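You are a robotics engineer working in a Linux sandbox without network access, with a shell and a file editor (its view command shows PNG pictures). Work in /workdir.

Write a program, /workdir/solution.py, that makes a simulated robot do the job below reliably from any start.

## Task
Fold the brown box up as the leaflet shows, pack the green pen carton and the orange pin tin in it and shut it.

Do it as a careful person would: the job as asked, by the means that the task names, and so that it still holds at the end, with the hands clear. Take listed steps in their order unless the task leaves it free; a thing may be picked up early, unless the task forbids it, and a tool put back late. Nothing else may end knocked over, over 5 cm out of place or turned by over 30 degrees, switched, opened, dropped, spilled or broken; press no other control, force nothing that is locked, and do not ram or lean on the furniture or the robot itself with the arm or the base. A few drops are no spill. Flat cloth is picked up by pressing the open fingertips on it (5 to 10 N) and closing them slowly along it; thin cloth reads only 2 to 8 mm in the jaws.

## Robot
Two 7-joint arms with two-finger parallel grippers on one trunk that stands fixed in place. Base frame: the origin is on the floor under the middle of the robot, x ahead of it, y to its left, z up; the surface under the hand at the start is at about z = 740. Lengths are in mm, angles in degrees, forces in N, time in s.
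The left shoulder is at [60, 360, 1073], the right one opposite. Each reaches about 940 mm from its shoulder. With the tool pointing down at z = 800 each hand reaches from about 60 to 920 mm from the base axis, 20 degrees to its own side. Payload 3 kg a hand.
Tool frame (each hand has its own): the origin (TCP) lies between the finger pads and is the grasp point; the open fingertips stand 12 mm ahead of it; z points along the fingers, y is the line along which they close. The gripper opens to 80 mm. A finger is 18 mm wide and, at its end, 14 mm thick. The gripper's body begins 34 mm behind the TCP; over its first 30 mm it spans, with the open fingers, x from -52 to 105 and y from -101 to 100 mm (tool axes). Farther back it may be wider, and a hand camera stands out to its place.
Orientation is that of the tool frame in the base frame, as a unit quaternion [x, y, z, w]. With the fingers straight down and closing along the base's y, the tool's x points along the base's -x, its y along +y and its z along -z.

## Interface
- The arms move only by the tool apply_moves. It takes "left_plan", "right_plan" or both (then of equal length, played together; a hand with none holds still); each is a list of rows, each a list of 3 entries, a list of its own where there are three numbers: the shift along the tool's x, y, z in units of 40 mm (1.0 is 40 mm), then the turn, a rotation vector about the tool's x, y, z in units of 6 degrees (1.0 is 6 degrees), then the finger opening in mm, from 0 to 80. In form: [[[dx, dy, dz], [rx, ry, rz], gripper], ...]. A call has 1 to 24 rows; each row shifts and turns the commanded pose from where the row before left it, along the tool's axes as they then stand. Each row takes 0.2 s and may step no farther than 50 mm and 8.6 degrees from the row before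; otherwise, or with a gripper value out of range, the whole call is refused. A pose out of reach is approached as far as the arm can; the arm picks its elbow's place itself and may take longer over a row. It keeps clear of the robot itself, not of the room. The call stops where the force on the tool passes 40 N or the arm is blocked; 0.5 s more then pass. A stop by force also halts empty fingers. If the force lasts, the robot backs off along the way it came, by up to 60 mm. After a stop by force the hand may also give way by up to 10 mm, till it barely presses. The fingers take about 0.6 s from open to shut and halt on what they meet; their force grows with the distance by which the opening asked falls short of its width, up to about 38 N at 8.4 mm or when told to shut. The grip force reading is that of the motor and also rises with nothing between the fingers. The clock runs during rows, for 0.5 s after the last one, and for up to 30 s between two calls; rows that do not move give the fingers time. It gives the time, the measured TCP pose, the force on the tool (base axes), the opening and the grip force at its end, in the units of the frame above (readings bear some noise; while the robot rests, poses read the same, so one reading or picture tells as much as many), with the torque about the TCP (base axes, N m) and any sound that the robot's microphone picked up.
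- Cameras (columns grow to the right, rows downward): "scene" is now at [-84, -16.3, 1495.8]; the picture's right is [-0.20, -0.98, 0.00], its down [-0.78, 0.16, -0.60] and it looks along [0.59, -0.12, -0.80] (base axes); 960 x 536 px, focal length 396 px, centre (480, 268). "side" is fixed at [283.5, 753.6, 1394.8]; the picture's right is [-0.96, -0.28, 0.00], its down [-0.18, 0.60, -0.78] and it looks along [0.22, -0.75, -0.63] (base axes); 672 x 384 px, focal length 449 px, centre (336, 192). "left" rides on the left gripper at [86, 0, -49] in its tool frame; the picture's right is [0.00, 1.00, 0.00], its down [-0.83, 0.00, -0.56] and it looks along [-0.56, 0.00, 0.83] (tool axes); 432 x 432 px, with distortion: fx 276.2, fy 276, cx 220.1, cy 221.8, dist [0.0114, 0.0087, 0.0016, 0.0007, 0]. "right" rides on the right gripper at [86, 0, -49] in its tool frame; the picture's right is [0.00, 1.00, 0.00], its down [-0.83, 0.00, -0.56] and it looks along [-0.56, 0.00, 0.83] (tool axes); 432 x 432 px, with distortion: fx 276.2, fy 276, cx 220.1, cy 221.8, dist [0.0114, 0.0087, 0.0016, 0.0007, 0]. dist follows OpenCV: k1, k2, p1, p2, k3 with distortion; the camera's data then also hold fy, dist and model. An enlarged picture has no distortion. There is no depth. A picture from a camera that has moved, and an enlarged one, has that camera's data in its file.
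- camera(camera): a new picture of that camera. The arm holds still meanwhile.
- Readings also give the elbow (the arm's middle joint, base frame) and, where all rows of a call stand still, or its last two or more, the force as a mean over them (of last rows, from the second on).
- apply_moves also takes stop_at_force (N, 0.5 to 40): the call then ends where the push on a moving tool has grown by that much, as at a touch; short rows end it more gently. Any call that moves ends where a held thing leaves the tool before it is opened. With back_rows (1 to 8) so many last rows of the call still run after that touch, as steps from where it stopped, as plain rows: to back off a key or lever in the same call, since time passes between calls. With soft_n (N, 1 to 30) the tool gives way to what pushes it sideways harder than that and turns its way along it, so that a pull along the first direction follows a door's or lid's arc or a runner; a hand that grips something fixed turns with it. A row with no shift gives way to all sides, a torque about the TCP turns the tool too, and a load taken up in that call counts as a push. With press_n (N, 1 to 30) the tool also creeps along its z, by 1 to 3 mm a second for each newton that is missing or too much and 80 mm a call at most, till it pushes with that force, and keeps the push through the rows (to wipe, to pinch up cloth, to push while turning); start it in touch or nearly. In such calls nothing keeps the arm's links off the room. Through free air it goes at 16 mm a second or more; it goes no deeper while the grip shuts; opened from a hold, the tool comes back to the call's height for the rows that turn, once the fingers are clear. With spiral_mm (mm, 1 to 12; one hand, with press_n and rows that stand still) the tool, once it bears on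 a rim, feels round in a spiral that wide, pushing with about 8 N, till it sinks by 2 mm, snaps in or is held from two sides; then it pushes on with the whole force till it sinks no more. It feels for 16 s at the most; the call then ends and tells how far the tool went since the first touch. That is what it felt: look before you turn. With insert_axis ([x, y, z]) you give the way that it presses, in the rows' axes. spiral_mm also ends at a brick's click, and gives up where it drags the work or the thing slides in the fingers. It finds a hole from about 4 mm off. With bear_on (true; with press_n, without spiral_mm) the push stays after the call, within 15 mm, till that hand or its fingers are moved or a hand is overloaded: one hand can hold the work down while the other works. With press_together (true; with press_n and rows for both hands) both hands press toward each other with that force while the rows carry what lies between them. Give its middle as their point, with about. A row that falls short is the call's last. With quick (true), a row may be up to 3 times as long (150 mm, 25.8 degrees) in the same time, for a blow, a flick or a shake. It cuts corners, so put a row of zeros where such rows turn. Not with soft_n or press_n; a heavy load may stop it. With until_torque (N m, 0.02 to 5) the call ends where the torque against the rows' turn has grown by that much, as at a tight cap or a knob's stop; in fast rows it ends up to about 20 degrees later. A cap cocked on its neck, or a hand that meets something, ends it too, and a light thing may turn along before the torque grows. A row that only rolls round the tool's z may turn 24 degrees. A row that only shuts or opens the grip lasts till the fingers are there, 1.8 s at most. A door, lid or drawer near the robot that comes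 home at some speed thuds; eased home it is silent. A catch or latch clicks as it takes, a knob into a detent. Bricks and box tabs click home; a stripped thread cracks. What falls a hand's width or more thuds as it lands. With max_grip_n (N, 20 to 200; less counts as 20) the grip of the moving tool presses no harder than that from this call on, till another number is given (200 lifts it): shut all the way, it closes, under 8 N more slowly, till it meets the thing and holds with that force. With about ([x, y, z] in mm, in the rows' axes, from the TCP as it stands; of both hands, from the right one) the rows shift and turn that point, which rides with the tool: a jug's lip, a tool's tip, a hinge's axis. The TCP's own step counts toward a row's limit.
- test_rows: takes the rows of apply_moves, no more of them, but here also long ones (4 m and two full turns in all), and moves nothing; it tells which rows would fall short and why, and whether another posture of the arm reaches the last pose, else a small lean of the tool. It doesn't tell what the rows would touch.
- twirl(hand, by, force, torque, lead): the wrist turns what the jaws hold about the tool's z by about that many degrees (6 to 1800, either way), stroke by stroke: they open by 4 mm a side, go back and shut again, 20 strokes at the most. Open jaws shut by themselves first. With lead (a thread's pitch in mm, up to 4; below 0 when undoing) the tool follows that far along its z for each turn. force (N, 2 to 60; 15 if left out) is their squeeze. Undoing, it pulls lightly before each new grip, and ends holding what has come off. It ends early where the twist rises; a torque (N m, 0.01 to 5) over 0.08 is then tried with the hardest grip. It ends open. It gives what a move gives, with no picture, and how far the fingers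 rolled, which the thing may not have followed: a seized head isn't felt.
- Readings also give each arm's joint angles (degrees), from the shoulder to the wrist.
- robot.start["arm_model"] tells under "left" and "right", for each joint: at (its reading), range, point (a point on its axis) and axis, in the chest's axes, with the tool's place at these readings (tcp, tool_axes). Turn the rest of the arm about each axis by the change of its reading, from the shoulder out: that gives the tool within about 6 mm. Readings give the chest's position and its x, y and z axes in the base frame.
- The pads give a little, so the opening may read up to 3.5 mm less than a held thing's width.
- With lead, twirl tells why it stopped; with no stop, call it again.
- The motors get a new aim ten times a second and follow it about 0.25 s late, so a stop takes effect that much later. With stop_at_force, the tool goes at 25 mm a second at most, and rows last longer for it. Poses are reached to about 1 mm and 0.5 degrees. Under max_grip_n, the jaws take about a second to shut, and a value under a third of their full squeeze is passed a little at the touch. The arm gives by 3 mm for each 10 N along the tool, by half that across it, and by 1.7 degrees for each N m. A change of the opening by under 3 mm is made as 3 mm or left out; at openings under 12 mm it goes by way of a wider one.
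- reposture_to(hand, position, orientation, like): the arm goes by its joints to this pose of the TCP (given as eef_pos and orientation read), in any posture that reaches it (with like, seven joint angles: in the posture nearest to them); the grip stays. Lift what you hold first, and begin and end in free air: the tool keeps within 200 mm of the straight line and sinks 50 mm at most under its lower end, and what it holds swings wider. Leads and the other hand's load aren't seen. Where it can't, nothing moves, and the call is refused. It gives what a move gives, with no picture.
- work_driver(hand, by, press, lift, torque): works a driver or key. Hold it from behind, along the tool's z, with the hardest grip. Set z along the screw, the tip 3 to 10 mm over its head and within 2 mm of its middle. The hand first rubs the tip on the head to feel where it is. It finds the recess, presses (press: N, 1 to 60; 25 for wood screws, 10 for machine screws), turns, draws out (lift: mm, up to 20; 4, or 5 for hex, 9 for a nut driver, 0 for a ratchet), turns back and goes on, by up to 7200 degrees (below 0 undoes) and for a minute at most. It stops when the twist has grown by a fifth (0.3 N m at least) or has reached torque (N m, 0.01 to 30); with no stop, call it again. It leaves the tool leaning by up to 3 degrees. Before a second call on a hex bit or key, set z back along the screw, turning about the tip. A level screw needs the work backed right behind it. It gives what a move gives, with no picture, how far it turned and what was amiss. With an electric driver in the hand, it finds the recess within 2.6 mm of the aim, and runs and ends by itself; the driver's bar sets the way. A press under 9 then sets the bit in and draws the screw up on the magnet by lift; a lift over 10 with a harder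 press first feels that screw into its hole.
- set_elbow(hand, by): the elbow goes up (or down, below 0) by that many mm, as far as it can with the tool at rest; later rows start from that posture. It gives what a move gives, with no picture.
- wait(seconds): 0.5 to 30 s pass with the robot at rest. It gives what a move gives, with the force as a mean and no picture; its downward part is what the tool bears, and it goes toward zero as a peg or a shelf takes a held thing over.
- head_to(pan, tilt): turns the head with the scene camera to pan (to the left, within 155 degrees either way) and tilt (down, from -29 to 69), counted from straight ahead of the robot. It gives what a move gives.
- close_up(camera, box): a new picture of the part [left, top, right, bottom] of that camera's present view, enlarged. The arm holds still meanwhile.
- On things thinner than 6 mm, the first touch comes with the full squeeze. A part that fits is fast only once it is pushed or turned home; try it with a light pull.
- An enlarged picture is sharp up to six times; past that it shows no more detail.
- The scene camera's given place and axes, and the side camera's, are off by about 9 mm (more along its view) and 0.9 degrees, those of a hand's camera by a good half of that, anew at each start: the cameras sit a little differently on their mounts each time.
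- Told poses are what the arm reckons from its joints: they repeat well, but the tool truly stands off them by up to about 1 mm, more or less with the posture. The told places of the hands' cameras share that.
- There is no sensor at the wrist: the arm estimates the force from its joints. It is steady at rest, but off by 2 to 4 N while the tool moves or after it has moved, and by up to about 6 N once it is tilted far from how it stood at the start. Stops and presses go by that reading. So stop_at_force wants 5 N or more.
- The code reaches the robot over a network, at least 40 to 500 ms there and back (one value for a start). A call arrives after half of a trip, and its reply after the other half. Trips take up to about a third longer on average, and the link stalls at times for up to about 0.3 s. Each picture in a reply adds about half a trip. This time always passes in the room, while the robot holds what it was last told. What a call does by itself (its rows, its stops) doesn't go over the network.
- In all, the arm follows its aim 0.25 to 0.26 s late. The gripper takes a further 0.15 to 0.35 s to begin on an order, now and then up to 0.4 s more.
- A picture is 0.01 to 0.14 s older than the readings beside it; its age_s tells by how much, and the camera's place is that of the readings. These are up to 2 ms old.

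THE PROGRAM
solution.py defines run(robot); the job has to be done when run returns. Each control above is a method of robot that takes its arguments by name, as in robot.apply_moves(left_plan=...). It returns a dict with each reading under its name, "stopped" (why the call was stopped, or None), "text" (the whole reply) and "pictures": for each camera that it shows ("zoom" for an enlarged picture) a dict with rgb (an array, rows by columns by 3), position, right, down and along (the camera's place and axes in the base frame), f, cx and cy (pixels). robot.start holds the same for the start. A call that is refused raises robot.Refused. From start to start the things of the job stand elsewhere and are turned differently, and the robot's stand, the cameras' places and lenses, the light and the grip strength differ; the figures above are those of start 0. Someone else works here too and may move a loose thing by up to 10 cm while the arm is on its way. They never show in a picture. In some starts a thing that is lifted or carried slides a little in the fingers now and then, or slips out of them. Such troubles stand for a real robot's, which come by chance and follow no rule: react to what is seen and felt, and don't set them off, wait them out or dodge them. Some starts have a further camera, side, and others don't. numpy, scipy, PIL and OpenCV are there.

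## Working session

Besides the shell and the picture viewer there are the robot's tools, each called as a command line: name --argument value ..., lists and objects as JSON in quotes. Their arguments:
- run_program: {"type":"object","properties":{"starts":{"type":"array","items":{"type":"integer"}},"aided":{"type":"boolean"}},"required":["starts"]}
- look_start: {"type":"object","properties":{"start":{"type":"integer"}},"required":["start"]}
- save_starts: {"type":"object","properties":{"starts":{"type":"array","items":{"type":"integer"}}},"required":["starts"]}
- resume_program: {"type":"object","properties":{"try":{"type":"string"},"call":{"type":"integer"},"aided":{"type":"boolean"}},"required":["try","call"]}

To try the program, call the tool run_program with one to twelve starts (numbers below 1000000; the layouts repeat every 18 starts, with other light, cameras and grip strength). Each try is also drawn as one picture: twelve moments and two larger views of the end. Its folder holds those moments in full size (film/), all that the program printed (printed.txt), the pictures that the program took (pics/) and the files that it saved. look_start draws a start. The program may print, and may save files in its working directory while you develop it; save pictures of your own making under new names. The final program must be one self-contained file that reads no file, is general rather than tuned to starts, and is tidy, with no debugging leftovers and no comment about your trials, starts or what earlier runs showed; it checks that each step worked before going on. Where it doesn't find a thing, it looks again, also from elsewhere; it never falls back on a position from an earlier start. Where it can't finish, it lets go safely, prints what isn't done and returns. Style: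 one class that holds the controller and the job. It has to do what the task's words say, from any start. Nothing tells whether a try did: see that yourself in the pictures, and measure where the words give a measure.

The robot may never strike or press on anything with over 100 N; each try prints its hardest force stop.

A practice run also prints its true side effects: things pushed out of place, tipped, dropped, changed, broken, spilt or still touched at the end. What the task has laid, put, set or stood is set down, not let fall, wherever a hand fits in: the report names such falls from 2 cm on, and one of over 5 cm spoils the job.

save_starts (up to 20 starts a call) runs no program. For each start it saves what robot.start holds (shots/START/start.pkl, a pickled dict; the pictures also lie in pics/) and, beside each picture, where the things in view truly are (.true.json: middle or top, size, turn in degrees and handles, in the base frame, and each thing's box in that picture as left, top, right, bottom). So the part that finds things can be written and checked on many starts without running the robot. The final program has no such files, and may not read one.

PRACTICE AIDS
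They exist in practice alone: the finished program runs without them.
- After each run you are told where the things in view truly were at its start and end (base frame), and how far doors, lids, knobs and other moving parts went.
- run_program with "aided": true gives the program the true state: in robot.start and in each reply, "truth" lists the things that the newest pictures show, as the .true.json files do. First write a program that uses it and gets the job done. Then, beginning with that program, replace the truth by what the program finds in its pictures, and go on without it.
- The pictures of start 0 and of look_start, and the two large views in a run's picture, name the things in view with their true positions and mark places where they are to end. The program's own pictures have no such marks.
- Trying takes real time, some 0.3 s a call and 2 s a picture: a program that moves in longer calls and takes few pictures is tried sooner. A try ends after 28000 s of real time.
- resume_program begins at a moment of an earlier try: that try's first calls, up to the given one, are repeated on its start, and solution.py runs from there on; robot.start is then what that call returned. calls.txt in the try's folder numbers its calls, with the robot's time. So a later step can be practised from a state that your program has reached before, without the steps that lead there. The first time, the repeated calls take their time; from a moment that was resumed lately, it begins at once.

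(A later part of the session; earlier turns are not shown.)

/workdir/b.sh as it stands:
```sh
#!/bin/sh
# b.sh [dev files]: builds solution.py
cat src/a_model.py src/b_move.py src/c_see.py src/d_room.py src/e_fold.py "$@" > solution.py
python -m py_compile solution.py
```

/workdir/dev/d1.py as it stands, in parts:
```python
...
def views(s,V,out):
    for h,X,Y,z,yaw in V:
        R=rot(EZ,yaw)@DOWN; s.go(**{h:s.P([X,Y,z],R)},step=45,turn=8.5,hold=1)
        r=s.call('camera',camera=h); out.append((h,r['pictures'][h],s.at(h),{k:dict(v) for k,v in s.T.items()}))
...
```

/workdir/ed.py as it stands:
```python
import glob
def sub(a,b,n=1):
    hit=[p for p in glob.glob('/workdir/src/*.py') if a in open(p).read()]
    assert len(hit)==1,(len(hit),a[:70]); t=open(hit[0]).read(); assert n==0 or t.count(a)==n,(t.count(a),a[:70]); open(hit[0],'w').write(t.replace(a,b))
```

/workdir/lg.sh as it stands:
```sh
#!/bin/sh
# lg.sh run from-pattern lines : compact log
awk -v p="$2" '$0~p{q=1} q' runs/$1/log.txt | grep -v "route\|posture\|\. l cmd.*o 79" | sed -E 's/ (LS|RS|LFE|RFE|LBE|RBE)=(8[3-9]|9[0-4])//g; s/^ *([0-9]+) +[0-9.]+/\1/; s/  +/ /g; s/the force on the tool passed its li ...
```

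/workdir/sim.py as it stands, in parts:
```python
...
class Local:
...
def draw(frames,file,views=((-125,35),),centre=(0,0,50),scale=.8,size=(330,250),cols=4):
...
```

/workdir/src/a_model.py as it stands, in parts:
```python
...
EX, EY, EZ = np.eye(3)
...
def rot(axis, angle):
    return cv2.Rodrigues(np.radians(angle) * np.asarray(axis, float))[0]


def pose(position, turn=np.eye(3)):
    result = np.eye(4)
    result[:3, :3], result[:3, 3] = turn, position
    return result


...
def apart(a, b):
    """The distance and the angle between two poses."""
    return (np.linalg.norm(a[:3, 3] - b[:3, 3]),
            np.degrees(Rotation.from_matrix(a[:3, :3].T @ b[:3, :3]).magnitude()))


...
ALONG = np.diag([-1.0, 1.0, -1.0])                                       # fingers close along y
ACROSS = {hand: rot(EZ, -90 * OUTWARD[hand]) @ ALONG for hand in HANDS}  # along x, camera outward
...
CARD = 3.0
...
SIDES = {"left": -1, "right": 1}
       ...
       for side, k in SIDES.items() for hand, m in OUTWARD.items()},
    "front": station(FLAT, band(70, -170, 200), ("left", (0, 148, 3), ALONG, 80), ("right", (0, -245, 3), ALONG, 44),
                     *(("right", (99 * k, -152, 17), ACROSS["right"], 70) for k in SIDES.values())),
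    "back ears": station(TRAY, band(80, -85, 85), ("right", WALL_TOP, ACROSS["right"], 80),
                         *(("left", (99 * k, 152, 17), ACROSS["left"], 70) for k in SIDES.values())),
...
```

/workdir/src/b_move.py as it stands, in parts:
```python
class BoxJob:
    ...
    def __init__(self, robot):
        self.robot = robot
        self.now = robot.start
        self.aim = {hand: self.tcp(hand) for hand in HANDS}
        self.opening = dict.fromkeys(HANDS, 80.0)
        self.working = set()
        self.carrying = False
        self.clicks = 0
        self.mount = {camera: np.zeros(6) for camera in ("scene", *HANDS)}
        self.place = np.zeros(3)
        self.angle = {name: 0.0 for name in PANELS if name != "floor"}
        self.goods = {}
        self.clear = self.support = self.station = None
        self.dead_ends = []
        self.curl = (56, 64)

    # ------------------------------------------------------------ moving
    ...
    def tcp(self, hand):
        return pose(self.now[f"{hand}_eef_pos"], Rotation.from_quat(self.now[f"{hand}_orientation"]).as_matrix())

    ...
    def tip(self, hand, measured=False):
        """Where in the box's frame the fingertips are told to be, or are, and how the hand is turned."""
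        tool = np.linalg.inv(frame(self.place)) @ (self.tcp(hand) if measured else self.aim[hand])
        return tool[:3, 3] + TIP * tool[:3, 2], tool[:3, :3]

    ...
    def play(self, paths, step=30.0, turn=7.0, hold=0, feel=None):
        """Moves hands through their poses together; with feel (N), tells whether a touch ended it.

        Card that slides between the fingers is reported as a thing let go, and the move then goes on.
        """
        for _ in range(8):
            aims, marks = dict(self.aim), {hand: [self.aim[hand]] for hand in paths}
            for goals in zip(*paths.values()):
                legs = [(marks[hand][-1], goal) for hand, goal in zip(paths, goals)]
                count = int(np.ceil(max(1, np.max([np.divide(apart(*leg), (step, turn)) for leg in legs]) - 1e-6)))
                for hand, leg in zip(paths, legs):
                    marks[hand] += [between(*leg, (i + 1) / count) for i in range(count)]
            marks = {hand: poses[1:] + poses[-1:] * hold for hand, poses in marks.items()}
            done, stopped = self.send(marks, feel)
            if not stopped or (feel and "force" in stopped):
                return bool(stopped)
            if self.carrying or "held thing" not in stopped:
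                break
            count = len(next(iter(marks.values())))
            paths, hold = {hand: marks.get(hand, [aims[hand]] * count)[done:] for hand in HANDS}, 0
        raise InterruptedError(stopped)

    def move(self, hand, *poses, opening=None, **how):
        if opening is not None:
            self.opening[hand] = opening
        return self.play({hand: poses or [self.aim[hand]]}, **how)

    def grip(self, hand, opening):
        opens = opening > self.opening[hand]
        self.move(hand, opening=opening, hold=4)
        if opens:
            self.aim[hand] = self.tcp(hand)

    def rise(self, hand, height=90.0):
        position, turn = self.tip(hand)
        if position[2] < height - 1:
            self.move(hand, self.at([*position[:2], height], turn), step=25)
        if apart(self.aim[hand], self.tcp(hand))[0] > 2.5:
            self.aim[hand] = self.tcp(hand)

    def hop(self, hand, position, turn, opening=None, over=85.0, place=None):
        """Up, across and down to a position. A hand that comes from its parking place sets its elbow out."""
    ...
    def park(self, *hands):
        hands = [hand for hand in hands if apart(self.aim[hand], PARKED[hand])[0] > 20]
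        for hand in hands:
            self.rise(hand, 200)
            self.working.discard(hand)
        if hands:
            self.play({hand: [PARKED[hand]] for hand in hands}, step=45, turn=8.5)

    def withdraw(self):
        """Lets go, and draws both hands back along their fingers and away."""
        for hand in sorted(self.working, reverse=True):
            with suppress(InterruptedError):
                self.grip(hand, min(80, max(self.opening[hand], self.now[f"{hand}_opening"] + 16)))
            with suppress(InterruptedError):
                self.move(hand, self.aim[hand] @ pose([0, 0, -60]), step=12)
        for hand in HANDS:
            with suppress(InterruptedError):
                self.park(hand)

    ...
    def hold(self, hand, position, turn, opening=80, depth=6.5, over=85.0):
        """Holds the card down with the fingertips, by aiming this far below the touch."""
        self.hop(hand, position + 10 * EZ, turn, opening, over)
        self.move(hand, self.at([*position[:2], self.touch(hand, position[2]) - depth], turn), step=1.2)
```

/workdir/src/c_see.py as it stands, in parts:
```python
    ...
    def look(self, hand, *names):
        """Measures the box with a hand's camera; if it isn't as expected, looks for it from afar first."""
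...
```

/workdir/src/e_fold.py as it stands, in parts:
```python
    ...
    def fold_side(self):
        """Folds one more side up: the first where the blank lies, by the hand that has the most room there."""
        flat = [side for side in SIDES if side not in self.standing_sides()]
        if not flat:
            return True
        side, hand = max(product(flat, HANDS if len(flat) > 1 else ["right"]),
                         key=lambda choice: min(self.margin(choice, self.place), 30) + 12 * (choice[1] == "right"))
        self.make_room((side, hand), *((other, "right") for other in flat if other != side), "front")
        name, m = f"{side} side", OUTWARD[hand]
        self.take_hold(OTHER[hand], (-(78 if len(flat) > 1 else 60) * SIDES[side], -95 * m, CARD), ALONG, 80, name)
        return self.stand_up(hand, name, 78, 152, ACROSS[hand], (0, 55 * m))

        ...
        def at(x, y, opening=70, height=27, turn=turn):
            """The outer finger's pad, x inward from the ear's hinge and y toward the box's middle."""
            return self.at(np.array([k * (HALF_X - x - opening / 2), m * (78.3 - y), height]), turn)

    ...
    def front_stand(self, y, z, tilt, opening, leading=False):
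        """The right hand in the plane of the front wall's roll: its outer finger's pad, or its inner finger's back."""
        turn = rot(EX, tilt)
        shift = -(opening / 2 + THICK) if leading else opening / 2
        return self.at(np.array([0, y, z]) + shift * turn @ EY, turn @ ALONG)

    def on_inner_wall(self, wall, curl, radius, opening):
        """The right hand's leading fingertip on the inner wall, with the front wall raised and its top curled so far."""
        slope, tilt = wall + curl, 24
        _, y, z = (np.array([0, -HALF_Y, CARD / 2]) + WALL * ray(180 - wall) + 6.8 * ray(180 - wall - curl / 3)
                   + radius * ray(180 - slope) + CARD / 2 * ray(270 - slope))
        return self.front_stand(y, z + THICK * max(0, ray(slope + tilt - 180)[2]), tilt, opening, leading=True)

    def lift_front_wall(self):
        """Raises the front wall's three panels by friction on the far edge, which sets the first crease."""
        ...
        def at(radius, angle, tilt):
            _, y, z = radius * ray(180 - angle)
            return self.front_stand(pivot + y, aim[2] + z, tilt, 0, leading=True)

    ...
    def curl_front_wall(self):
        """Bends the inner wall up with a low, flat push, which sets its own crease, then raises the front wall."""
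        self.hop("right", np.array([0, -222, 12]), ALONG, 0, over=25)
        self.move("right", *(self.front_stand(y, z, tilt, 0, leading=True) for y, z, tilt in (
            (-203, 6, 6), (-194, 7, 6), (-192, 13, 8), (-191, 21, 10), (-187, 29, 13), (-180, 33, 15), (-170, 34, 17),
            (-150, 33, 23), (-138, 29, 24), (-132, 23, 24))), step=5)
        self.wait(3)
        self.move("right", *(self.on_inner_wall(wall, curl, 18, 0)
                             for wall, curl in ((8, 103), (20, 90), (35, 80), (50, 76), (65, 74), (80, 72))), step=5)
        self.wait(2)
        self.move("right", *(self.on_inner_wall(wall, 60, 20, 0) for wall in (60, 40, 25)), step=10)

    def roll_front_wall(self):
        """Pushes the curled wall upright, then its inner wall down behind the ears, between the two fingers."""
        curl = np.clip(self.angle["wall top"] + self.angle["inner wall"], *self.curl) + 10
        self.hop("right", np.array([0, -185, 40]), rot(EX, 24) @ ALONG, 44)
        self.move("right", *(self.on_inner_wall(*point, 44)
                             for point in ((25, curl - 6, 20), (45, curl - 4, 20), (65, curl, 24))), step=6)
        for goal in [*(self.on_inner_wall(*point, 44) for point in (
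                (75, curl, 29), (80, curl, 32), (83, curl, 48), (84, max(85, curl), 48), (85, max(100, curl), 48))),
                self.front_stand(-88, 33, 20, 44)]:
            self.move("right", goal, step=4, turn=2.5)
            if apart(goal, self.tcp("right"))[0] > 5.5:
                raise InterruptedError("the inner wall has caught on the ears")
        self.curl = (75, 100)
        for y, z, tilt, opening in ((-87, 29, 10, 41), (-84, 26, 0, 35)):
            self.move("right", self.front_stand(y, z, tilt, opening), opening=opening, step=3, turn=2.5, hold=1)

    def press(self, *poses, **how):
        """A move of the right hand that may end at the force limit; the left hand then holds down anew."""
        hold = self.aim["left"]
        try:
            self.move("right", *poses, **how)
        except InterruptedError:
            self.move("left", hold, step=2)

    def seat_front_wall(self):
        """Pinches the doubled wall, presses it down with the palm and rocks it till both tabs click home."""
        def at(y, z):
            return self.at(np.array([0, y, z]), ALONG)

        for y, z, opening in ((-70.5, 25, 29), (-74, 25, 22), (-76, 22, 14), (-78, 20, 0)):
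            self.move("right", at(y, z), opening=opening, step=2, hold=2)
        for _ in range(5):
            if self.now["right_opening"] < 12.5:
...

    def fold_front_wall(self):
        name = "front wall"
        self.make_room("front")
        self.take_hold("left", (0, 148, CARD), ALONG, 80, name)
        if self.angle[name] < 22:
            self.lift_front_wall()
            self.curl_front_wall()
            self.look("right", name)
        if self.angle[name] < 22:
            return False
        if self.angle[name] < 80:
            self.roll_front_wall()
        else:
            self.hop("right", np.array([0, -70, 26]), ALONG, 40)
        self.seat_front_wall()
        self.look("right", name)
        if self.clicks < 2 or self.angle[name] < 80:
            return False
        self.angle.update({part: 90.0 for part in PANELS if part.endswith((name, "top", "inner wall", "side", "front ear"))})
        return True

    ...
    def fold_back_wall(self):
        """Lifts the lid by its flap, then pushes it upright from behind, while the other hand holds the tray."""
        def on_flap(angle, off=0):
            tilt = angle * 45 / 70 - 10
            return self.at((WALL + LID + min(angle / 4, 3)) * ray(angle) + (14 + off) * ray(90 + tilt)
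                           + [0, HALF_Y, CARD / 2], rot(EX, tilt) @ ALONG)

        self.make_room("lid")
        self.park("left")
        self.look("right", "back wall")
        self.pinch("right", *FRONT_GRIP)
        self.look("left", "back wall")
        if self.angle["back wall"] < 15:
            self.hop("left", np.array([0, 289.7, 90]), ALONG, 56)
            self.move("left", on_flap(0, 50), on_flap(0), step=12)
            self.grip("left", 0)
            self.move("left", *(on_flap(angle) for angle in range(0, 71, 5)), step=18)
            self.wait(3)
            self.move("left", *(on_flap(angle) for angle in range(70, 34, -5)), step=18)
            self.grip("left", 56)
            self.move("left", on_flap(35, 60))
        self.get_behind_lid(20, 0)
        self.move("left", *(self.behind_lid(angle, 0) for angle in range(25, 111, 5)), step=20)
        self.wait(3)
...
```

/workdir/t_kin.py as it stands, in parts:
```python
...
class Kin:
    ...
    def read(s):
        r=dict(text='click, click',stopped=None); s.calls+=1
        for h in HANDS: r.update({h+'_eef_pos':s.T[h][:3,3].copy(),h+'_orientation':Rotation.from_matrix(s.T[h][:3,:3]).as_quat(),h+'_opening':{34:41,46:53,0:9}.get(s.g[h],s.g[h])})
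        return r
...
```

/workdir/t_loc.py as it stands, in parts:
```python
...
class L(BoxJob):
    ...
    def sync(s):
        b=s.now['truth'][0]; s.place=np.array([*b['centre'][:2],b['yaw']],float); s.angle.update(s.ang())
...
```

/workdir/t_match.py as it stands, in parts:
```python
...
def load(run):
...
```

```bash
cd /workdir; ls runs/059_start0 runs/059_start0/film; grep -n "^ *20[2-5]\b" runs/059_start0/calls.txt | cut -c1-700; sed -n 150,160p runs/059_start0/log.txt | cut -c1-260; echo; grep -n "^ *24[4-7]\b" runs/059_start6/calls.txt | cut -c1-700;  sed -n 180,188p runs/059_start6/log.txt | cut -c1-260; echo;  sed -n 140,152p runs/059_start17/log.txt | cut -c1-260; sed -n 108,118p runs/059_start17/log.txt | cut -c1-260;  sed -n 104,114p runs/059_start2/log.txt | cut -c1-260
```

```text
runs/059_start0:
calls.txt
film
film.png
log.txt
pics
printed.txt
solution.py
state0.pkl
state1.pkl
state10.pkl
state2.pkl
state3.pkl
state4.pkl
state5.pkl
state6.pkl
state7.pkl
state8.pkl
state9.pkl
views.pkl

runs/059_start0/film:
00_0s.png
01_40s.png
02_72s.png
03_111s.png
04_163s.png
05_234s.png
06_367s.png
07_507s.png
08_661s.png
09_761s.png
10_890s.png
11_1029s.png
202:202 416.0 s apply_moves
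203:203 417.7 s apply_moves
204:204 418.7 s apply_moves
205:205 420.6 s apply_moves
 198  410.2   ~ FW=90 IW=41 [490. -63.  -7.   2.]
 199  411.7   ~ IW=55 WT=18 [490. -64.  -7.   0.]
 200  413.0   ~ IW=69 WT=23 
 201  414.3   ~ IW=91 WT=27 
 202  416.0   ~ IW=109 WT=24 
 203  417.7   ~ IW=113 WT=28 
 203  417.7   . r cmd [  0.  -66.5  26. ] off [1.  1.8 4.5] a0.5 F [-0.  5.  7.] o 35.6
 203  417.7 > seat_front_wall
 204  418.7   STOP stopped in row 2 (left hand): the force on the tool passed its limit at 40 N (th [[0.0, -0.0, -1.0], [0.0, -1.0, 1.0]]
 204  418.7   interrupted: stopped in row 2 (left hand): the force on the tool passed its limit a
 204  418.7 > withdraw

244:244 532.8 s apply_moves
245:245 534.7 s apply_moves
246:246 536.1 s apply_moves
247:247 538.2 s apply_moves
 241  527.7   ~ FW=82 IW=83 WT=21 
 242  529.1   ~ IW=94 
 243  531.0   ~ FW=87 IW=106 WT=25 
 244  532.8   ~ IW=117 
 244  532.8 > seat_front_wall
 245  534.7   ~ FW=90 IW=125 
 246  536.1   STOP stopped in row 3 (left hand): the force on the tool passed its limit at 40 N (th [[-0.0, 0.0, 0.0], [2.0, -0.0, -1.0]]
 246  536.1   interrupted: stopped in row 3 (left hand): the force on the tool passed its limit a
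 246  536.1 > withdraw

 203  395.2   ~ FW=82 [553.  81.  -3.   2.]
 204  396.4   ~ FW=88 
 205  398.0   ~ BW=3 IW=46 WT=11 
 206  399.4   ~ BW=0 IW=59 WT=15 [553.  81.  -3.   0.]
 207  400.6   ~ IW=72 WT=20 
 208  401.8   ~ IW=92 
 209  403.3   ~ IW=109 
 210  404.9   ~ IW=121 
 210  404.9   . r cmd [  0.  -66.5  26. ] off [ 0.9 -1.4  3.2] a2.0 F [-2. -6.  7.] o 35.3
 210  404.9 > seat_front_wall
 211  405.9   STOP stopped in row 2 (right hand): the force on the tool passed its limit at 40 N (t [[-2.0, -0.0, 0.0], [1.0, -1.0, 3.0]]
 211  405.9   interrupted: stopped in row 2 (right hand): the force on the tool passed its limit 
 211  405.9 > withdraw
 153  281.9   > push_edge right [  -0.  -196.3   -0. ] [-0. -1. -0.] 3.4
 157  292.6     . r cmd [   0.  -200.8    0.7] off [1.2 1.  1.7] a0.3 F [-2. -3. 12.] o 0.0
 160  297.0     . r cmd [  -0.  -205.7    0.3] off [ 1.2 -4.7 -1.8] a0.4 F [ -3. -14.   5.] o 0.0
 160  297.0     = (array([   0. , -205.7,    0.3]), np.float64(4.685044501990376))
 161  300.3   ~ FW=28 IW=13 WT=14 [549.  69.  -4.   0.]
 163  305.1   ~ FW=9 IW=0 WT=0 
 163  305.1 > curl_front_wall
 166  310.2   STOP stopped in row 14 (left hand): the force on the tool passed its limit at 40 N (t [[-2.0, -1.0, 5.0], [1.0, -1.0, 0.0]]
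 166  310.2   interrupted: stopped in row 14 (left hand): the force on the tool passed its limit 
 166  310.2 > withdraw
 167  312.2   ~  [550.  77.  -4.   0.]
 150  296.9   . l cmd [ -0.  148.    0.7] off [-0.1 -0.1  2.4] a0.2 F [-0.  1.  9.] o 80.0
 151  298.3   . l cmd [ -0.  148.   -3.4] off [-0.1 -0.1  6.3] a0.2 F [-3.  3. 21.] o 80.0
 153  299.6 match right True est [430.7  26.6 -13. ] LS=86 LFE=87 LBE=-2 RS=85 RFE=90 RBE=-2 | err [ 1.7 -0.7 -0.1] RBE=-7 LBE=-9
 153  299.6 > lift_front_wall
 153  299.6   > push_edge right [  -0.  -196.3   -0. ] [-0. -1. -0.] 3.4
 155  307.7     . r cmd [  -0.  -215.8   -2. ] off [0.1 1.6 2.1] a0.5 F [-1. -4. 12.] o 0.0
 157  310.1     STOP stopped in row 4 (right hand): the force on the tool passed its limit at 40 N (t [[-2.0, -1.0, 10.0], [-1.0, -0.0, -0.0]]
 157  310.1     interrupted: stopped in row 4 (right hand): the force on the tool passed its limit 
 157  310.1   interrupted: stopped in row 4 (right hand): the force on the tool passed its limit 
 157  310.1 > withdraw
 158  312.6   ~  [432.  38. -13.   0.]
```

```bash
cd /workdir; cat > t_sides.py <<'E'
import pickle,sys
for r in sys.argv[1:]:
    V=pickle.load(open(f'runs/{r}/views.pkl','rb')); o=[]; last=None
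    for n,cam,pic,T,pl,an in V:
        if 'left side' in T and 'right side' in T:
            x=tuple(round(T[k]['now']) if k in T else -99 for k in('left side','right side','left front ear','right front ear','front wall'))
            if x!=last and max(x[:2])>60: o.append(f'{n}:'+','.join(map(str,x)))
            last=x
    print(r,' '.join(o[:16]))
E
python t_sides.py 059_start{0,10,2,6,8,17} 057_start12; grep -n -A12 "> fold .* side" runs/059_start10/log.txt | cut -c1-170 | head -40; cat t_roll2.py; cat t_loc.py
```

```text
059_start0 77:84,1,-8,0,0 81:84,1,-8,-99,0 104:84,20,-8,-99,0 111:84,83,-8,-7,0 131:84,83,90,-7,0 144:84,84,90,90,0 168:84,84,-99,-99,47 193:84,83,-99,-99,52 221:84,84,-99,-99,52 256:89,89,-99,-99,90 263:89,89,90,90,90 276:90,89,90,90,90 289:90,91,90,90,90 296:90,91,-99,-99,90 371:90,91,-99,-99,-99 376:90,91,90,90,90
059_start10 78:1,84,0,-8,0 82:1,84,-99,-8,0 105:19,84,-99,-8,0 112:85,84,-12,-8,0 132:86,84,90,-8,0 145:85,84,90,88,0 169:85,84,-99,-99,47 202:89,89,-99,-99,90 209:89,89,90,90,90 222:91,89,90,90,90 235:91,91,90,90,90 242:91,91,-99,-99,90 262:91,91,90,90,90 276:91,91,-99,-99,90 297:91,91,90,90,90 311:91,91,-99,-99,90
059_start2 77:84,1,-9,0,0 96:84,1,-9,-99,0 106:84,20,-9,-99,0 113:84,83,-9,-7,0 133:84,83,90,-7,0 146:84,84,90,90,0 174:84,84,90,90,-99 190:84,84,90,90,0 207:84,84,-99,-99,46 232:84,83,-99,-99,52 265:89,89,-99,-99,90 272:89,89,90,90,90 285:91,89,90,90,90 298:91,91,90,90,90 305:91,91,-99,-99,90 325:91,91,90,90,90
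059_start6 78:84,1,-10,0,0 111:84,1,-10,-99,0 120:84,21,-10,-99,0 127:84,84,-10,-9,0 147:85,84,91,-9,0 160:85,85,91,90,0 187:85,85,91,-99,-99 210:85,85,-99,-99,36 234:85,85,-99,-99,44 263:85,85,-99,-99,50 296:89,89,-99,-99,90 303:89,89,90,90,90 316:91,89,90,90,90 329:91,91,90,90,90 336:91,91,-99,-99,90 356:91,91,90,90,90
059_start8 64:84,1,-9,0,0 68:84,1,-9,-99,-99 76:84,1,-9,-99,0 92:84,20,-9,-99,0 99:84,83,-9,-7,0 119:84,83,90,-7,0 132:84,84,90,92,0 156:84,84,90,-99,-99 190:85,85,-99,-99,52 217:84,84,-99,-99,52
059_start17 77:1,84,0,-9,0 89:1,84,-99,-9,0 106:19,84,-99,-9,0 113:84,84,-10,-9,0 133:84,84,89,-9,0 146:84,84,89,90,0 183:84,84,89,90,-99 200:84,84,-99,-99,39 228:84,89,86,86,20 232:84,83,86,86,19 235:84,83,86,86,20 238:84,83,86,86,21 241:84,83,86,86,20 244:84,83,86,86,22 247:84,83,86,86,19
057_start12 90:84,0,-8,0,0 110:84,0,-8,-99,0 119:84,20,-8,-99,0 126:84,84,-8,-8,0 146:84,84,91,-8,0 159:84,84,91,90,0 183:84,84,91,-99,-99 213:89,89,-99,-99,90 220:89,89,90,90,90 233:91,89,90,90,90 246:91,91,90,90,90 253:91,91,-99,-99,90 273:91,91,90,90,90 287:91,91,-99,-99,90 308:91,91,90,90,90 322:91,91,-99,-99,90
42:  71  136.7 > fold left right side 152 55 0
43-  73  145.5   ~ RBE=-11 RFE=-11 RS=141 
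44-  73  145.5   . l cmd [68.6 55.  23.1] off [2.  0.5 5.6] a0.5 F [ 1.  1. 13.] o 0.0
45-  75  153.7   ~ RBE=-8 RFE=-8 RS=84 
46-  78  158.1 match left True est [415.2 263.4 -16.6] RS=85 RFE=-1 RBE=-1 | err [ 0.1  0.1 -0.2] RFE=-8 RBE=-8
47-  78  158.1 => True est [415.2 263.4 -16.6] RS=85 RFE=-1 RBE=-1 | err [ 0.1  0.1 -0.2] RFE=-8 RBE=-8
48-  78  158.1 ==== 3 folding the other side up
49-  78  158.1 route [500. 120.   0.] LSR43 F55 BE32 LF35 [540. -10.   0.] LLW29 [440. -10.   0.] RLW32 L39
50-  78  158.1 > drag [500. 120.   0.]
51-  82  167.4   match left True est [415.7 263.1 -16.5] RS=85 RFE=-2 RBE=-6 | err [ 0.5  0.1 -0.1] RFE=-8
52-  82  167.4   > pinch left [91.5  0.  30. ] 3.0
53-  84  172.8     ~ RS=90 
54-  85  177.4   ~  [499. 120.   0.   0.]
--
72: 105  221.0 > fold right left side 152 -55 0
73- 107  229.7   ~ LBE=-15 LFE=-16 LS=143 
74- 107  229.7   . r cmd [-68.6 -55.   23.1] off [-1.5 -1.1  3.8] a0.3 F [-8. -6. 12.] o 0.0
75- 109  237.9   ~ LBE=-12 LFE=-12 LS=85 
76- 112  241.9 match right True est [503.7 120.4   0.4] LS=86 RS=85 RFE=-8 RBE=-8 | err [ 0.3  0.8 -0. ] LBE=-12 LFE=-12
77- 112  241.9 => True est [503.7 120.4   0.4] LS=86 RS=85 RFE=-8 RBE=-8 | err [ 0.3  0.8 -0. ] LBE=-12 LFE=-12
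78- 112  241.9 ==== 4 folding the front ears in
79- 112  241.9 route [504. 120.   0.] F53 BE31 LF33 [540. -10.   0.] LLW29 [440. -10.   0.] RLW32 L39
80- 113  244.6 > hold left [  0. 148.   3.] 80
81- 116  250.0   . l cmd [  0.  148.    0.7] off [-0.1 -1.5  2.9] a0.2 F [-4. -1. 11.] o 79.9
82- 117  251.4   . l cmd [  0.  148.   -2.9] off [-0.1 -1.5  6.4] a0.2 F [-7. -1. 21.] o 79.9
83- 119  252.8 match right True est [502.8 119.9   0.3] LS=86 LFE=-11 RS=84 RFE=-8 RBE=-8 | err [ 0.5  0.5 -0.1] LBE=-12
84- 119  252.8 > fold_ear right left front
from t_loc import *
import copy, mujoco, time
def setup(side=85,ear=91,retry=None,**k):
    A={**{f'{x} side':side for x in SIDES},**{f'{x} front ear':ear for x in SIDES}}
    if retry: A.update(zip(('front wall','wall top','inner wall'),retry))
    r=sim.Local(500,80,0,angles=A,kin=False,**k); j=L(r); j.working={'left','right'}; j.quiet=True; j.sync()
    j.hold('left',np.array([0,148,CARD]),ALONG); j.sync()
    j.hop("right", np.array([0, -185, 40]), rot(EX, 24) @ ALONG, 44); return r,j
P0=[(25,66,20),(45,68,20),(65,72,24),(80,72,32),(83,72,48),(84,85,48),(85,100,48)]
V={'old':(P0,[(-85,33,20,44),(-84,29,10,41),(-84,26,0,35)]),
   'a':(P0,[(-89,33,20,44),(-88,29,10,41),(-85,26,0,35)]),
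   'b':(P0,[(-91,33,20,44),(-88,28,10,39),(-85,26,0,33)]),
   'c':(P0[:4]+[(82,72,52),(83,85,53),(84,100,53)],[(-87,33,20,44),(-86,29,10,41),(-84,26,0,35)]),
   'd':(P0[:4]+[(80,66,54),(82,85,54),(83,100,54)],[(-89,33,20,44),(-87,29,10,41),(-84,26,0,35)]),
}
def go(k):
    k=dict(k); err=k.pop('err',0); out=[]
    for name in NAMES:
        r,j=setup(**k); j.place=j.place+(0,err,0); old=r.run; peak=[0,0,0]
        def ang(): return [round(np.degrees(r.d.joint(n).qpos[0])) for n in('front wall','wall top','inner wall','left front ear')]
        def run(*a,**kk):
            x=old(*a,**kk); q=ang(); peak[:]=np.maximum(peak,[np.linalg.norm(r.F['right']),q[3],q[0]]).round().astype(int).tolist(); return x
        r.run=run; A,B=V[name]; e=''
        try:
            j.move('right',*(j.on_inner_wall(*p,44) for p in A),step=6)
            for y,z,t,o in B: j.move('right',j.front_stand(y,z,t,o),opening=o,step=3,turn=2.5,hold=1)
        except InterruptedError: e='STOP'
        q=ang(); out.append('%s c%3d e%3d|F%2d E%3d W%3d %-4s'%(name,q[1]+q[2],q[3],*peak,e))
    print('%-42s'%str({**k,'e':err}).replace("'",'').replace('retry: ',''),*out,flush=True)
if __name__=='__main__':
    NAMES=sys.argv[1].split(',')
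    from multiprocessing import Pool
    C=[dict(retry=R,err=e,**x) for R in((32,8,54),(39,31,27),(52,9,73),(53,32,66)) for e,x in((0,{}),(2,{}),(-2,{}),(1.5,dict(side=80)),(1,dict(muf=1.6)))]
    Pool(2).map(go,C,1)
import sys,numpy as np
import sim
exec(open('solution.py').read())
np.set_printoptions(precision=1,suppress=True,linewidth=200)
def short(n): return ''.join(w[0] for w in n.split()).upper()
class L(BoxJob):
    quiet=False
    def ang(s): return {t['name'][10:]:t['now'] for t in s.now['truth'] if 'now' in t}
    def play(s,paths,**k):
        try: return super().play(paths,**k)
        finally:
            a=s.ang(); last=s.__dict__.setdefault('last',{}); ch={n:v for n,v in a.items() if abs(v-last.get(n,0))>2.5}; last.update(ch); h=list(paths)[-1]
            if not s.quiet:
                print('%5.1f'%s.now['t'],h[0],s.tip(h)[0],np.round(s.now[h+'_contact_force']),' '.join('%s=%.0f'%(short(n),v) for n,v in ch.items()),s.now['text']); s.robot.snap(); s.robot.report()
    def sync(s):
        b=s.now['truth'][0]; s.place=np.array([*b['centre'][:2],b['yaw']],float); s.angle.update(s.ang())
    def look(s,*a): s.sync()
def front(side=83,ear=97,err=(0,0,0),quiet=False,**k):
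    r=sim.Local(500,80,0,angles={**{f'{x} side':side for x in SIDES},**{f'{x} front ear':ear for x in SIDES}},kin=False,**k); j=L(r); j.working={'left','right'}; j.quiet=True; j.sync()
    j.hold('left',np.array([0,148,CARD]),ALONG); j.quiet=quiet; j.place=j.place+err
    try:
        j.lift('right','inner wall',ALONG); j.roll_front_wall(); a=j.ang(); print(side,ear,err,k,[round(a[n]) for n in('front wall','wall top','inner wall','left front ear','left side')],end=' '); j.seat_front_wall()
    except InterruptedError: print('stop')
    a=j.ang(); print(j.clicks,[round(a[n]) for n in('front wall','wall top','inner wall','left front ear','left side')]); return r
if __name__=='__main__':
    r=front(); sim.draw(r.frames[4:24],'m0.png',views=((180,0),),centre=(0,-110,55),scale=1.3,size=(300,200),cols=4)
```

```bash
cd /workdir; nproc; ./lg.sh 059_start6 "lift_front_wall" 22 170; ./lg.sh 059_start0 "lift_front_wall" 22 170 | head -20; cat > t_f3.py <<'E'
from t_loc import *
def trial(side=85,ear=90,pre=None,err=0,seat=True,**k):
    A={**{f'{x} side':side for x in SIDES},**{f'{x} front ear':ear for x in SIDES}}
    if pre: A.update(zip(('front wall','wall top','inner wall'),pre))
    r=sim.Local(500,80,0,angles=A,kin=False,**k); j=L(r); j.working={'left','right'}; j.quiet=True; j.sync()
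    j.hold('left',np.array([0,148,CARD]),ALONG); j.sync(); j.place=j.place+(0,err,0); o=[]; stops=[0]; old=r.run; peak=[0,0,0]
    def ang(): return [round(np.degrees(r.d.joint(n).qpos[0])) for n in('front wall','wall top','inner wall','left front ear','left side')]
    def run(*a,**kk):
        x=old(*a,**kk); q=ang(); stops[0]+=bool(x); peak[:]=np.maximum(peak,[np.linalg.norm(r.F['right']),q[3],q[0]]).round().astype(int).tolist(); return x
    r.run=run
    def note(t): o.append('%s %d/%d/%d e%d s%d'%(t,*ang())+' F%d E%d W%d;'%tuple(peak)); peak[:]=0,0,0
    try:
        if not pre:
            j.lift_front_wall(); j.curl_front_wall(); j.rise('right'); note('curl'); j.sync(); j.place=j.place+(0,err,0)
        elif sum(pre[1:])>75: j.curl=CURLED
        j.roll_front_wall(); note('roll')
        if seat: j.seat_front_wall(); j.rise('right'); note('seat')
    except InterruptedError as e: note('STOP '+str(e)[:9])
    print(side,pre,err,k or '',*o,'clicks',j.clicks,'stops',stops[0],flush=True); return r
CURLED=(75,100)
def go(k): trial(**k)
if __name__=='__main__':
    from multiprocessing import Pool
    Pool(2).map(go,eval(sys.argv[1]),1)
E
time python t_f3.py "[dict(side=s,pre=p,err=e,seat=False) for s in(84,90,93) for p in(None,(36,13,54),(47,10,48)) for e in(0,2)]"
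```

```text
2
167 > lift_front_wall
167 > push_edge right [ -0. -196.3 -0. ] [-0. -1. -0.] 3.4
171 . r cmd [ 0. -200.8 0.7] off [-0.2 -0.1 2.3] a0.3 F [ 1. -1. 12.] o 0.0
174 . r cmd [ 0. -205.7 0.9] off [-1.1 -5.2 -1. ] a0.7 F [ -0. -13. 3.] o 0.0
174 = (array([ 0. , -205.7, 0.9]), np.float64(5.20844043469927))
175 ~ FW=27 IW=14 WT=18 
177 ~ FW=9 IW=0 WT=5 
177 > curl_front_wall
180 ~ FW=-0 IW=94 WT=24 
180 . r cmd [ 0. -145.2 17.1] off [-0.4 -0.3 1.6] a0.4 F [ 1. -3. 8.] o 0.0
182 ~ FW=56 IW=82 
184 ~ FW=22 IW=54 WT=12 
187 match right True est [477.8 68.5 -0.7] FW=42 WT=4 IW=13 LBE=-2 RBE=-2 | err [-0.8 1. 0.2] RBE=-9 LBE=-9 IW=54 WT=12
187 > roll_front_wall
189 ~ FW=62 IW=64 WT=16 [479. 68. -1. 2.]
190 ~ FW=70 
191 ~ IW=67 [479. 68. -1. 0.]
192 ~ FW=68 IW=71 
193 ~ IW=74 WT=31 
193 . r cmd [ -0. -71.2 61.6] off [-0.1 -3.6 9.5] a0.9 F [ -2. -11. 31.] o 44.1
193 interrupted: the inner wall has caught on the ears
193 > withdraw
151 > lift_front_wall
151 > push_edge right [ -0. -196.3 -0. ] [-0. -1. -0.] 3.4
153 . r cmd [ 0. -215.8 -2. ] off [0.9 0.3 2.7] a0.2 F [-3. -1. 13.] o 0.0
155 . r cmd [ 0. -205.7 0.6] off [ 0.9 -2.9 0.2] a0.6 F [ -1. -11. 6.] o 0.0
155 = (array([ 0. , -205.7, 0.6]), np.float64(2.8569752004210613))
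156 ~ FW=30 IW=14 WT=15 
158 ~ FW=12 IW=1 WT=1 
158 > curl_front_wall
161 ~ IW=55 WT=19 [491. -62. -7. 0.]
161 . r cmd [ 0. -145.2 17.1] off [ 1.7 -5. -0.1] a0.4 F [ -3. -18. 6.] o 0.0
163 ~ FW=90 IW=31 WT=10 
165 ~ FW=47 IW=28 
168 match right True est [491.4 -63.7 -6.6] FW=60 LBE=-9 RBE=-2 | err [ 1.3 -0.8 0.1] RBE=-7 IW=28 WT=7 FW=47
168 > roll_front_wall
170 ~ FW=77 
171 ~ FW=89 [490. -63. -7. 2.]
172 ~ BW=3 IW=37 LFE=103 RFE=102 WT=14 
173 ~ FW=92 IW=44 LFE=107 RFE=106 [490. -63. -7. 4.]
174 ~ BW=0 IW=56 WT=20 [490. -63. -7. 0.]
175 ~ IW=67 WT=25 
84 None 0  curl 35/14/39 e88 s82 F16 E88 W74; roll 88/56/85 e90 s86 F12 E94 W91; clicks 0 stops 0
84 None 2  curl 31/14/41 e88 s82 F16 E88 W74; roll 90/50/89 e93 s86 F11 E94 W91; clicks 0 stops 0
84 (36, 13, 54) 0  roll 88/46/96 e90 s86 F9 E92 W90; clicks 0 stops 0
84 (36, 13, 54) 2  roll 90/43/97 e92 s85 F10 E92 W90; clicks 0 stops 0
84 (47, 10, 48) 0  roll 88/49/92 e90 s86 F11 E93 W91; clicks 0 stops 0
84 (47, 10, 48) 2  roll 90/46/94 e92 s86 F11 E93 W91; clicks 0 stops 0
90 None 0  curl 35/14/39 e88 s88 F16 E88 W74; roll 88/67/74 e90 s88 F8 E91 W90; clicks 0 stops 0
90 None 2  curl 31/14/41 e88 s88 F16 E88 W74; roll 90/58/82 e91 s88 F10 E91 W90; clicks 0 stops 0
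90 (36, 13, 54) 0  roll 88/50/92 e90 s88 F7 E90 W90; clicks 0 stops 0
90 (36, 13, 54) 2  roll 90/45/95 e90 s88 F9 E90 W90; clicks 0 stops 0
90 (47, 10, 48) 0  roll 88/57/85 e90 s88 F8 E90 W90; clicks 0 stops 0
90 (47, 10, 48) 2  roll 90/53/87 e90 s88 F9 E90 W90; clicks 0 stops 0
93 None 0  curl 35/14/39 e89 s90 F16 E89 W74; roll 89/67/74 e90 s90 F8 E90 W90; clicks 0 stops 0
93 None 2  curl 31/14/41 e89 s90 F16 E89 W74; roll 90/58/82 e90 s90 F10 E90 W90; clicks 0 stops 0
93 (36, 13, 54) 0  roll 88/51/92 e90 s91 F7 E90 W90; clicks 0 stops 0
93 (36, 13, 54) 2  roll 90/46/95 e90 s91 F9 E90 W90; clicks 0 stops 0
93 (47, 10, 48) 0  roll 89/57/85 e90 s91 F8 E90 W90; clicks 0 stops 0
93 (47, 10, 48) 2  roll 90/53/87 e90 s91 F8 E90 W90; clicks 0 stops 0
real	1m13.584s
user	2m25.156s
sys	0m0.108s
```

```bash
cd /workdir; cp -r src /tmp/src_059; cat > /tmp/e.py <<'E'
from ed import sub
import re
s=open('src/e_fold.py').read()
a=s.index('    def roll_front_wall'); b=s.index('    def fold_front_wall')
s=s[:a]+'''    def roll_front_wall(self):
        """The outer finger holds the curled wall upright, while the other sweeps its inner wall down behind the ears."""
        self.hop("right", np.array([0, -185, 40]), rot(EX, 24) @ ALONG, 44)
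        self.move("right", *(self.on_inner_wall(wall, curl, radius, 44, tilt) for wall, curl, radius, tilt in (
            (25, 60, 20, 24), (45, 60, 20, 29), (65, 62, 24, 35), (77, 66, 32, 38))), step=6, turn=2.5)
        for y, z, tilt, opening in ((-93, 43, 38, 44), (-86, 45, 38, 44), (-85.5, 42, 25, 44), (-85.5, 35, 14, 44),
                                    (-85, 28, 5, 41), (-84, 26, 0, 35)):
            goal = self.front_stand(y, z, tilt, opening)
            self.move("right", goal, opening=opening, step=3, turn=2.5, hold=1)
            if apart(goal, self.tcp("right"))[0] > 6.5:
                raise InterruptedError("the inner wall has caught on the ears")

    def seat_front_wall(self):
        """Pinches the doubled wall, bears on it with the palm and slides its tabs over the slots till they click."""
        def go(y, z, opening, step=1.5):
            self.move("right", self.at(np.array([0, y, z]), ALONG), opening=opening, step=step, hold=2)

        for point in ((-70.5, 25, 29), (-74, 25, 22), (-76, 22, 14), (-78, 20, 0)):
            go(*point)
        for depth in (7, 6, 5, 5):
            middle = self.tip("right", measured=True)[0][1]
            go(middle, 17, 6)
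            go(middle, depth + 2, 6)
            if self.now["right_opening"] < 12.5:
                for shift in (0, -3, -6, 0):
                    go(middle + shift, depth, 13)
                    if self.clicks >= 2:
                        return go(middle, 5, 30)
            go(middle, 20, 16)
            go(middle, 20, 0)

'''+s[b:]
open('src/e_fold.py','w').write(s)
sub('''    def on_inner_wall(self, wall, curl, radius, opening):''','''    def on_inner_wall(self, wall, curl, radius, opening=0, tilt=24):''')
sub('''        slope, tilt = wall + curl, 24
''','''        slope = wall + curl
''')
sub('self.on_inner_wall(wall, curl, 18, 0)','self.on_inner_wall(wall, curl, 18)')
sub('self.on_inner_wall(wall, 60, 20, 0)','self.on_inner_wall(wall, 60, 20)')
sub('''        if self.angle[name] < 80:
            self.roll_front_wall()
        else:
            self.hop("right", np.array([0, -70, 26]), ALONG, 40)
        self.seat_front_wall()
        self.look("right", name)
''','''        try:
            if self.angle[name] < 80:
                self.roll_front_wall()
            else:
                self.hop("right", np.array([0, -70, 26]), ALONG, 40)
            self.seat_front_wall()
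        finally:
            self.grip("right", 80)  # the inner wall may spring up, and would wedge itself between the fingers
        self.look("right", name)
''')
sub('''        self.curl = (56, 64)
''','')
sub('78, 152, ACROSS','78, 164, ACROSS')
sub('''        Card that slides between the fingers is reported as a thing let go, and the move then goes on.
        """
''','''        The move goes on after card has slid between the fingers, which is reported as a thing let go.
        A slow move also goes on after a jolt or two, as card that snaps over gives them.
        """
        jolts = 2 if step <= 8 else 0
''')
sub('''            if self.carrying or "held thing" not in stopped:
                break
''','''            if jolts and "force" in stopped:
                jolts, done = jolts - 1, max(0, done - 2)
            elif self.carrying or "held thing" not in stopped:
                break
''')
sub('''                self.move(hand, self.aim[hand] @ pose([0, 0, -60]), step=12)
''','''                self.move(hand, self.aim[hand] @ pose([0, 0, -35]), step=12)
                self.grip(hand, 80)
                self.move(hand, self.aim[hand] @ pose([0, 0, -25]), step=12)
''')
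sub('''        for hand in hands:
            self.rise(hand, 200)
''','''        for hand in hands:
            if self.now[f"{hand}_opening"] > self.opening[hand] + 2:
                self.grip(hand, min(80, self.now[f"{hand}_opening"] + 30))
            self.rise(hand, 200)
''')
sub('''        self.park("left")
        self.grip("right", 40)
        self.look("right", "back wall")
        return self.angle["back wall"] > 15
''','''        self.look("left", "back wall")
        self.park("left")
        self.grip("right", 40)
        return self.angle["back wall"] > 15
''')
sub('''("right", (0, -245, 3), ALONG, 44),
''','''("right", (0, -245, 3), ALONG, 44),
                     ("right", (0, -130, 45), rot(EX, 33) @ ALONG, 44),
''')
E
PYTHONPATH=. python /tmp/e.py && ./b.sh && sed -i '/CURLED/d' t_f3.py && time python t_f3.py "[dict(side=s,pre=p,err=e) for s in(90,) for p in(None,(36,13,54),(47,7,28),(52,44,71),(52,13,73)) for e in(0,2,-2)]+[dict(side=84,pre=p) for p in((47,7,28),(52,44,71))]"
```

```text
90 None 0  curl 35/14/39 e88 s88 F16 E88 W74; roll 88/65/77 e90 s88 F8 E91 W90; seat 90/90/90 e90 s90 F29 E90 W90; clicks 2 stops 0
90 None 2  curl 31/14/41 e88 s88 F16 E88 W74; roll 90/56/84 e90 s88 F9 E91 W90; seat 90/90/90 e90 s90 F30 E91 W90; clicks 2 stops 0
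90 (36, 13, 54) 0  roll 88/47/96 e90 s88 F7 E90 W90; seat 89/56/117 e90 s89 F33 E90 W90; clicks 0 stops 0
90 None -2  curl 36/12/37 e88 s88 F16 E88 W74; roll 88/72/71 e90 s88 F9 E91 W90; seat 90/90/90 e90 s90 F27 E90 W90; clicks 2 stops 0
90 (36, 13, 54) 2  roll 90/42/98 e90 s88 F8 E90 W90; seat 89/56/118 e90 s89 F33 E90 W91; clicks 0 stops 0
90 (36, 13, 54) -2  roll 87/51/93 e90 s88 F7 E90 W90; seat 90/90/90 e90 s90 F27 E90 W90; clicks 2 stops 0
90 (47, 7, 28) 2  roll 88/80/61 e90 s89 F16 E91 W91; seat 90/90/90 e90 s90 F26 E90 W90; clicks 2 stops 0
90 (47, 7, 28) 0  roll 88/85/58 e90 s89 F17 E90 W91; seat 90/90/90 e90 s90 F26 E90 W90; clicks 2 stops 0
90 (47, 7, 28) -2  roll 88/86/59 e90 s89 F18 E90 W91; seat 90/90/90 e90 s90 F26 E90 W90; clicks 2 stops 0
90 (52, 44, 71) 0  roll 87/57/87 e90 s88 F30 E90 W87; seat 90/90/90 e90 s90 F28 E90 W90; clicks 2 stops 0
90 (52, 44, 71) 2  roll 89/57/85 e90 s88 F28 E90 W89; seat 90/90/90 e90 s90 F29 E91 W90; clicks 2 stops 0
90 (52, 44, 71) -2  roll 86/57/88 e90 s90 F29 E90 W86; seat 90/90/90 e90 s90 F26 E90 W90; clicks 2 stops 0
90 (52, 13, 73) 0  roll 88/32/110 e90 s88 F7 E90 W90; seat 89/54/119 e90 s89 F33 E90 W91; clicks 0 stops 0
90 (52, 13, 73) 2  roll 90/30/110 e90 s88 F7 E90 W90; seat 89/54/119 e90 s89 F33 E90 W91; clicks 0 stops 0
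84 (47, 7, 28) 0  roll 88/60/86 e90 s87 F40 E118 W96; seat 90/90/90 e90 s90 F27 E90 W90; clicks 2 stops 2
90 (52, 13, 73) -2  roll 88/32/112 e90 s88 F6 E90 W89; seat 89/54/119 e90 s89 F33 E90 W91; clicks 0 stops 0
84 (52, 44, 71) 0  roll 88/56/87 e89 s86 F30 E89 W88; seat 90/90/90 e90 s90 F28 E90 W90; clicks 2 stops 0
real	2m44.600s
user	5m16.034s
sys	0m0.126s
```

```bash
cd /workdir; cat > t_f4.py <<'E'
from t_loc import *
def trial(side=90,ear=90,pre=None,err=0,seat=True,show='roll',**k):
    A={**{f'{x} side':side for x in SIDES},**{f'{x} front ear':ear for x in SIDES}}
    A.update(zip(('front wall','wall top','inner wall'),pre))
    r=sim.Local(500,80,0,angles=A,kin=False,**k); j=L(r); j.working={'left','right'}; j.quiet=True; j.sync()
    j.hold('left',np.array([0,148,CARD]),ALONG); j.sync(); j.place=j.place+(0,err,0)
    j.quiet=show!='roll'; r.film=1.0*(show=='roll'); r.f0=-int(r.d.time)-2
    j.roll_front_wall(); r.film=0
    if show=='seat': j.quiet=False; j.seat_front_wall()
    return r
r=trial(**eval(sys.argv[1]))
F=r.frames; F=F[-16:] if len(sys.argv)<3 else eval('F['+sys.argv[2]+']')
sim.draw(F,'m0.png',views=((180,0),),centre=(0,-85,55),scale=1.5,size=(270,200),cols=4)
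E
python t_f4.py "dict(pre=(52,13,73),show='seat')" | head -24 | cut -c1-120; python t_f4.py "dict(pre=(52,44,71))" | cut -c1-120
```

```text
 25.1 r [  0.  -70.5  25. ] [-0.  3.  3.] IW=117 
 26.8 r [  0. -74.  25.] [-0.  5.  2.] IW=124 
 28.5 r [  0. -76.  22.] [-0.  2.  6.] WT=39 IW=130 
 30.0 r [  0. -78.  20.] [ 0. -1.  9.] WT=46 IW=133 
 31.7 r [  0.  -78.3  17. ] [ 0.  0. 12.] WT=50 IW=129 
 34.0 r [  0.  -78.3   9. ] [ 0.  0. 22.] WT=54 IW=125 
 35.5 r [  0.  -78.3   7. ] [-0.  2. 20.] WT=61 IW=115 
      touches {'right/body x wall top': 10.7}  clear 999
 37.0 r [  0.  -81.3   7. ] [ 0.  7. 19.]  
      touches {'right/body x wall top': 9.9}  clear 999
 38.5 r [  0.  -84.3   7. ] [ 0.  9. 19.] WT=65 
      touches {'right/body x wall top': 9.7}  clear 999
 40.4 r [  0.  -78.3   7. ] [ 0. -1. 18.] WT=68 IW=110 
      touches {'right/body x wall top': 9.5}  clear 999
 43.3 r [  0.  -78.3  20. ] [-0.  4. -1.] WT=63 
      touches {'right/body x wall top': 8.6}  clear 999
 44.6 r [  0.  -78.3  20. ] [-0.  0. -2.] IW=118 
 46.3 r [  0.  -78.3  17. ] [-0. -0. -1.]  
 48.6 r [  0.  -78.3   8. ] [-0. -1. 17.]  
      touches {'right/body x wall top': 7.2}  clear 999
 50.1 r [  0.  -78.3   6. ] [-0.  1. 20.] WT=70 IW=107 
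      touches {'right/body x wall top': 10.3}  clear 999
 51.6 r [  0.  -81.3   6. ] [-0.  6. 20.]  
      touches {'right/body x wall top': 10.0}  clear 999
  8.1 r [   0. -185.   40.] [0. 0. 0.]  
 12.4 r [  0.  -96.9  60.1] [ 0. -3.  2.] FW=54 
 14.9 r [  0.  -75.7  56.5] [ 0. -3.  2.] FW=74 
 16.4 r [  0.  -68.7  58.5] [ 0. -4.  1.] FW=83 
 18.5 r [  0.  -65.6  51.3] [-0. -4.  3.]  
 20.4 r [  0.  -64.2  40.3] [ 0. -3.  3.] WT=48 
 22.1 r [  0.  -64.6  29.8] [0. 0. 2.] WT=53 IW=82 
 23.4 r [  0.  -66.5  26. ] [ 0. -1.  4.] FW=87 WT=57 IW=87 
```

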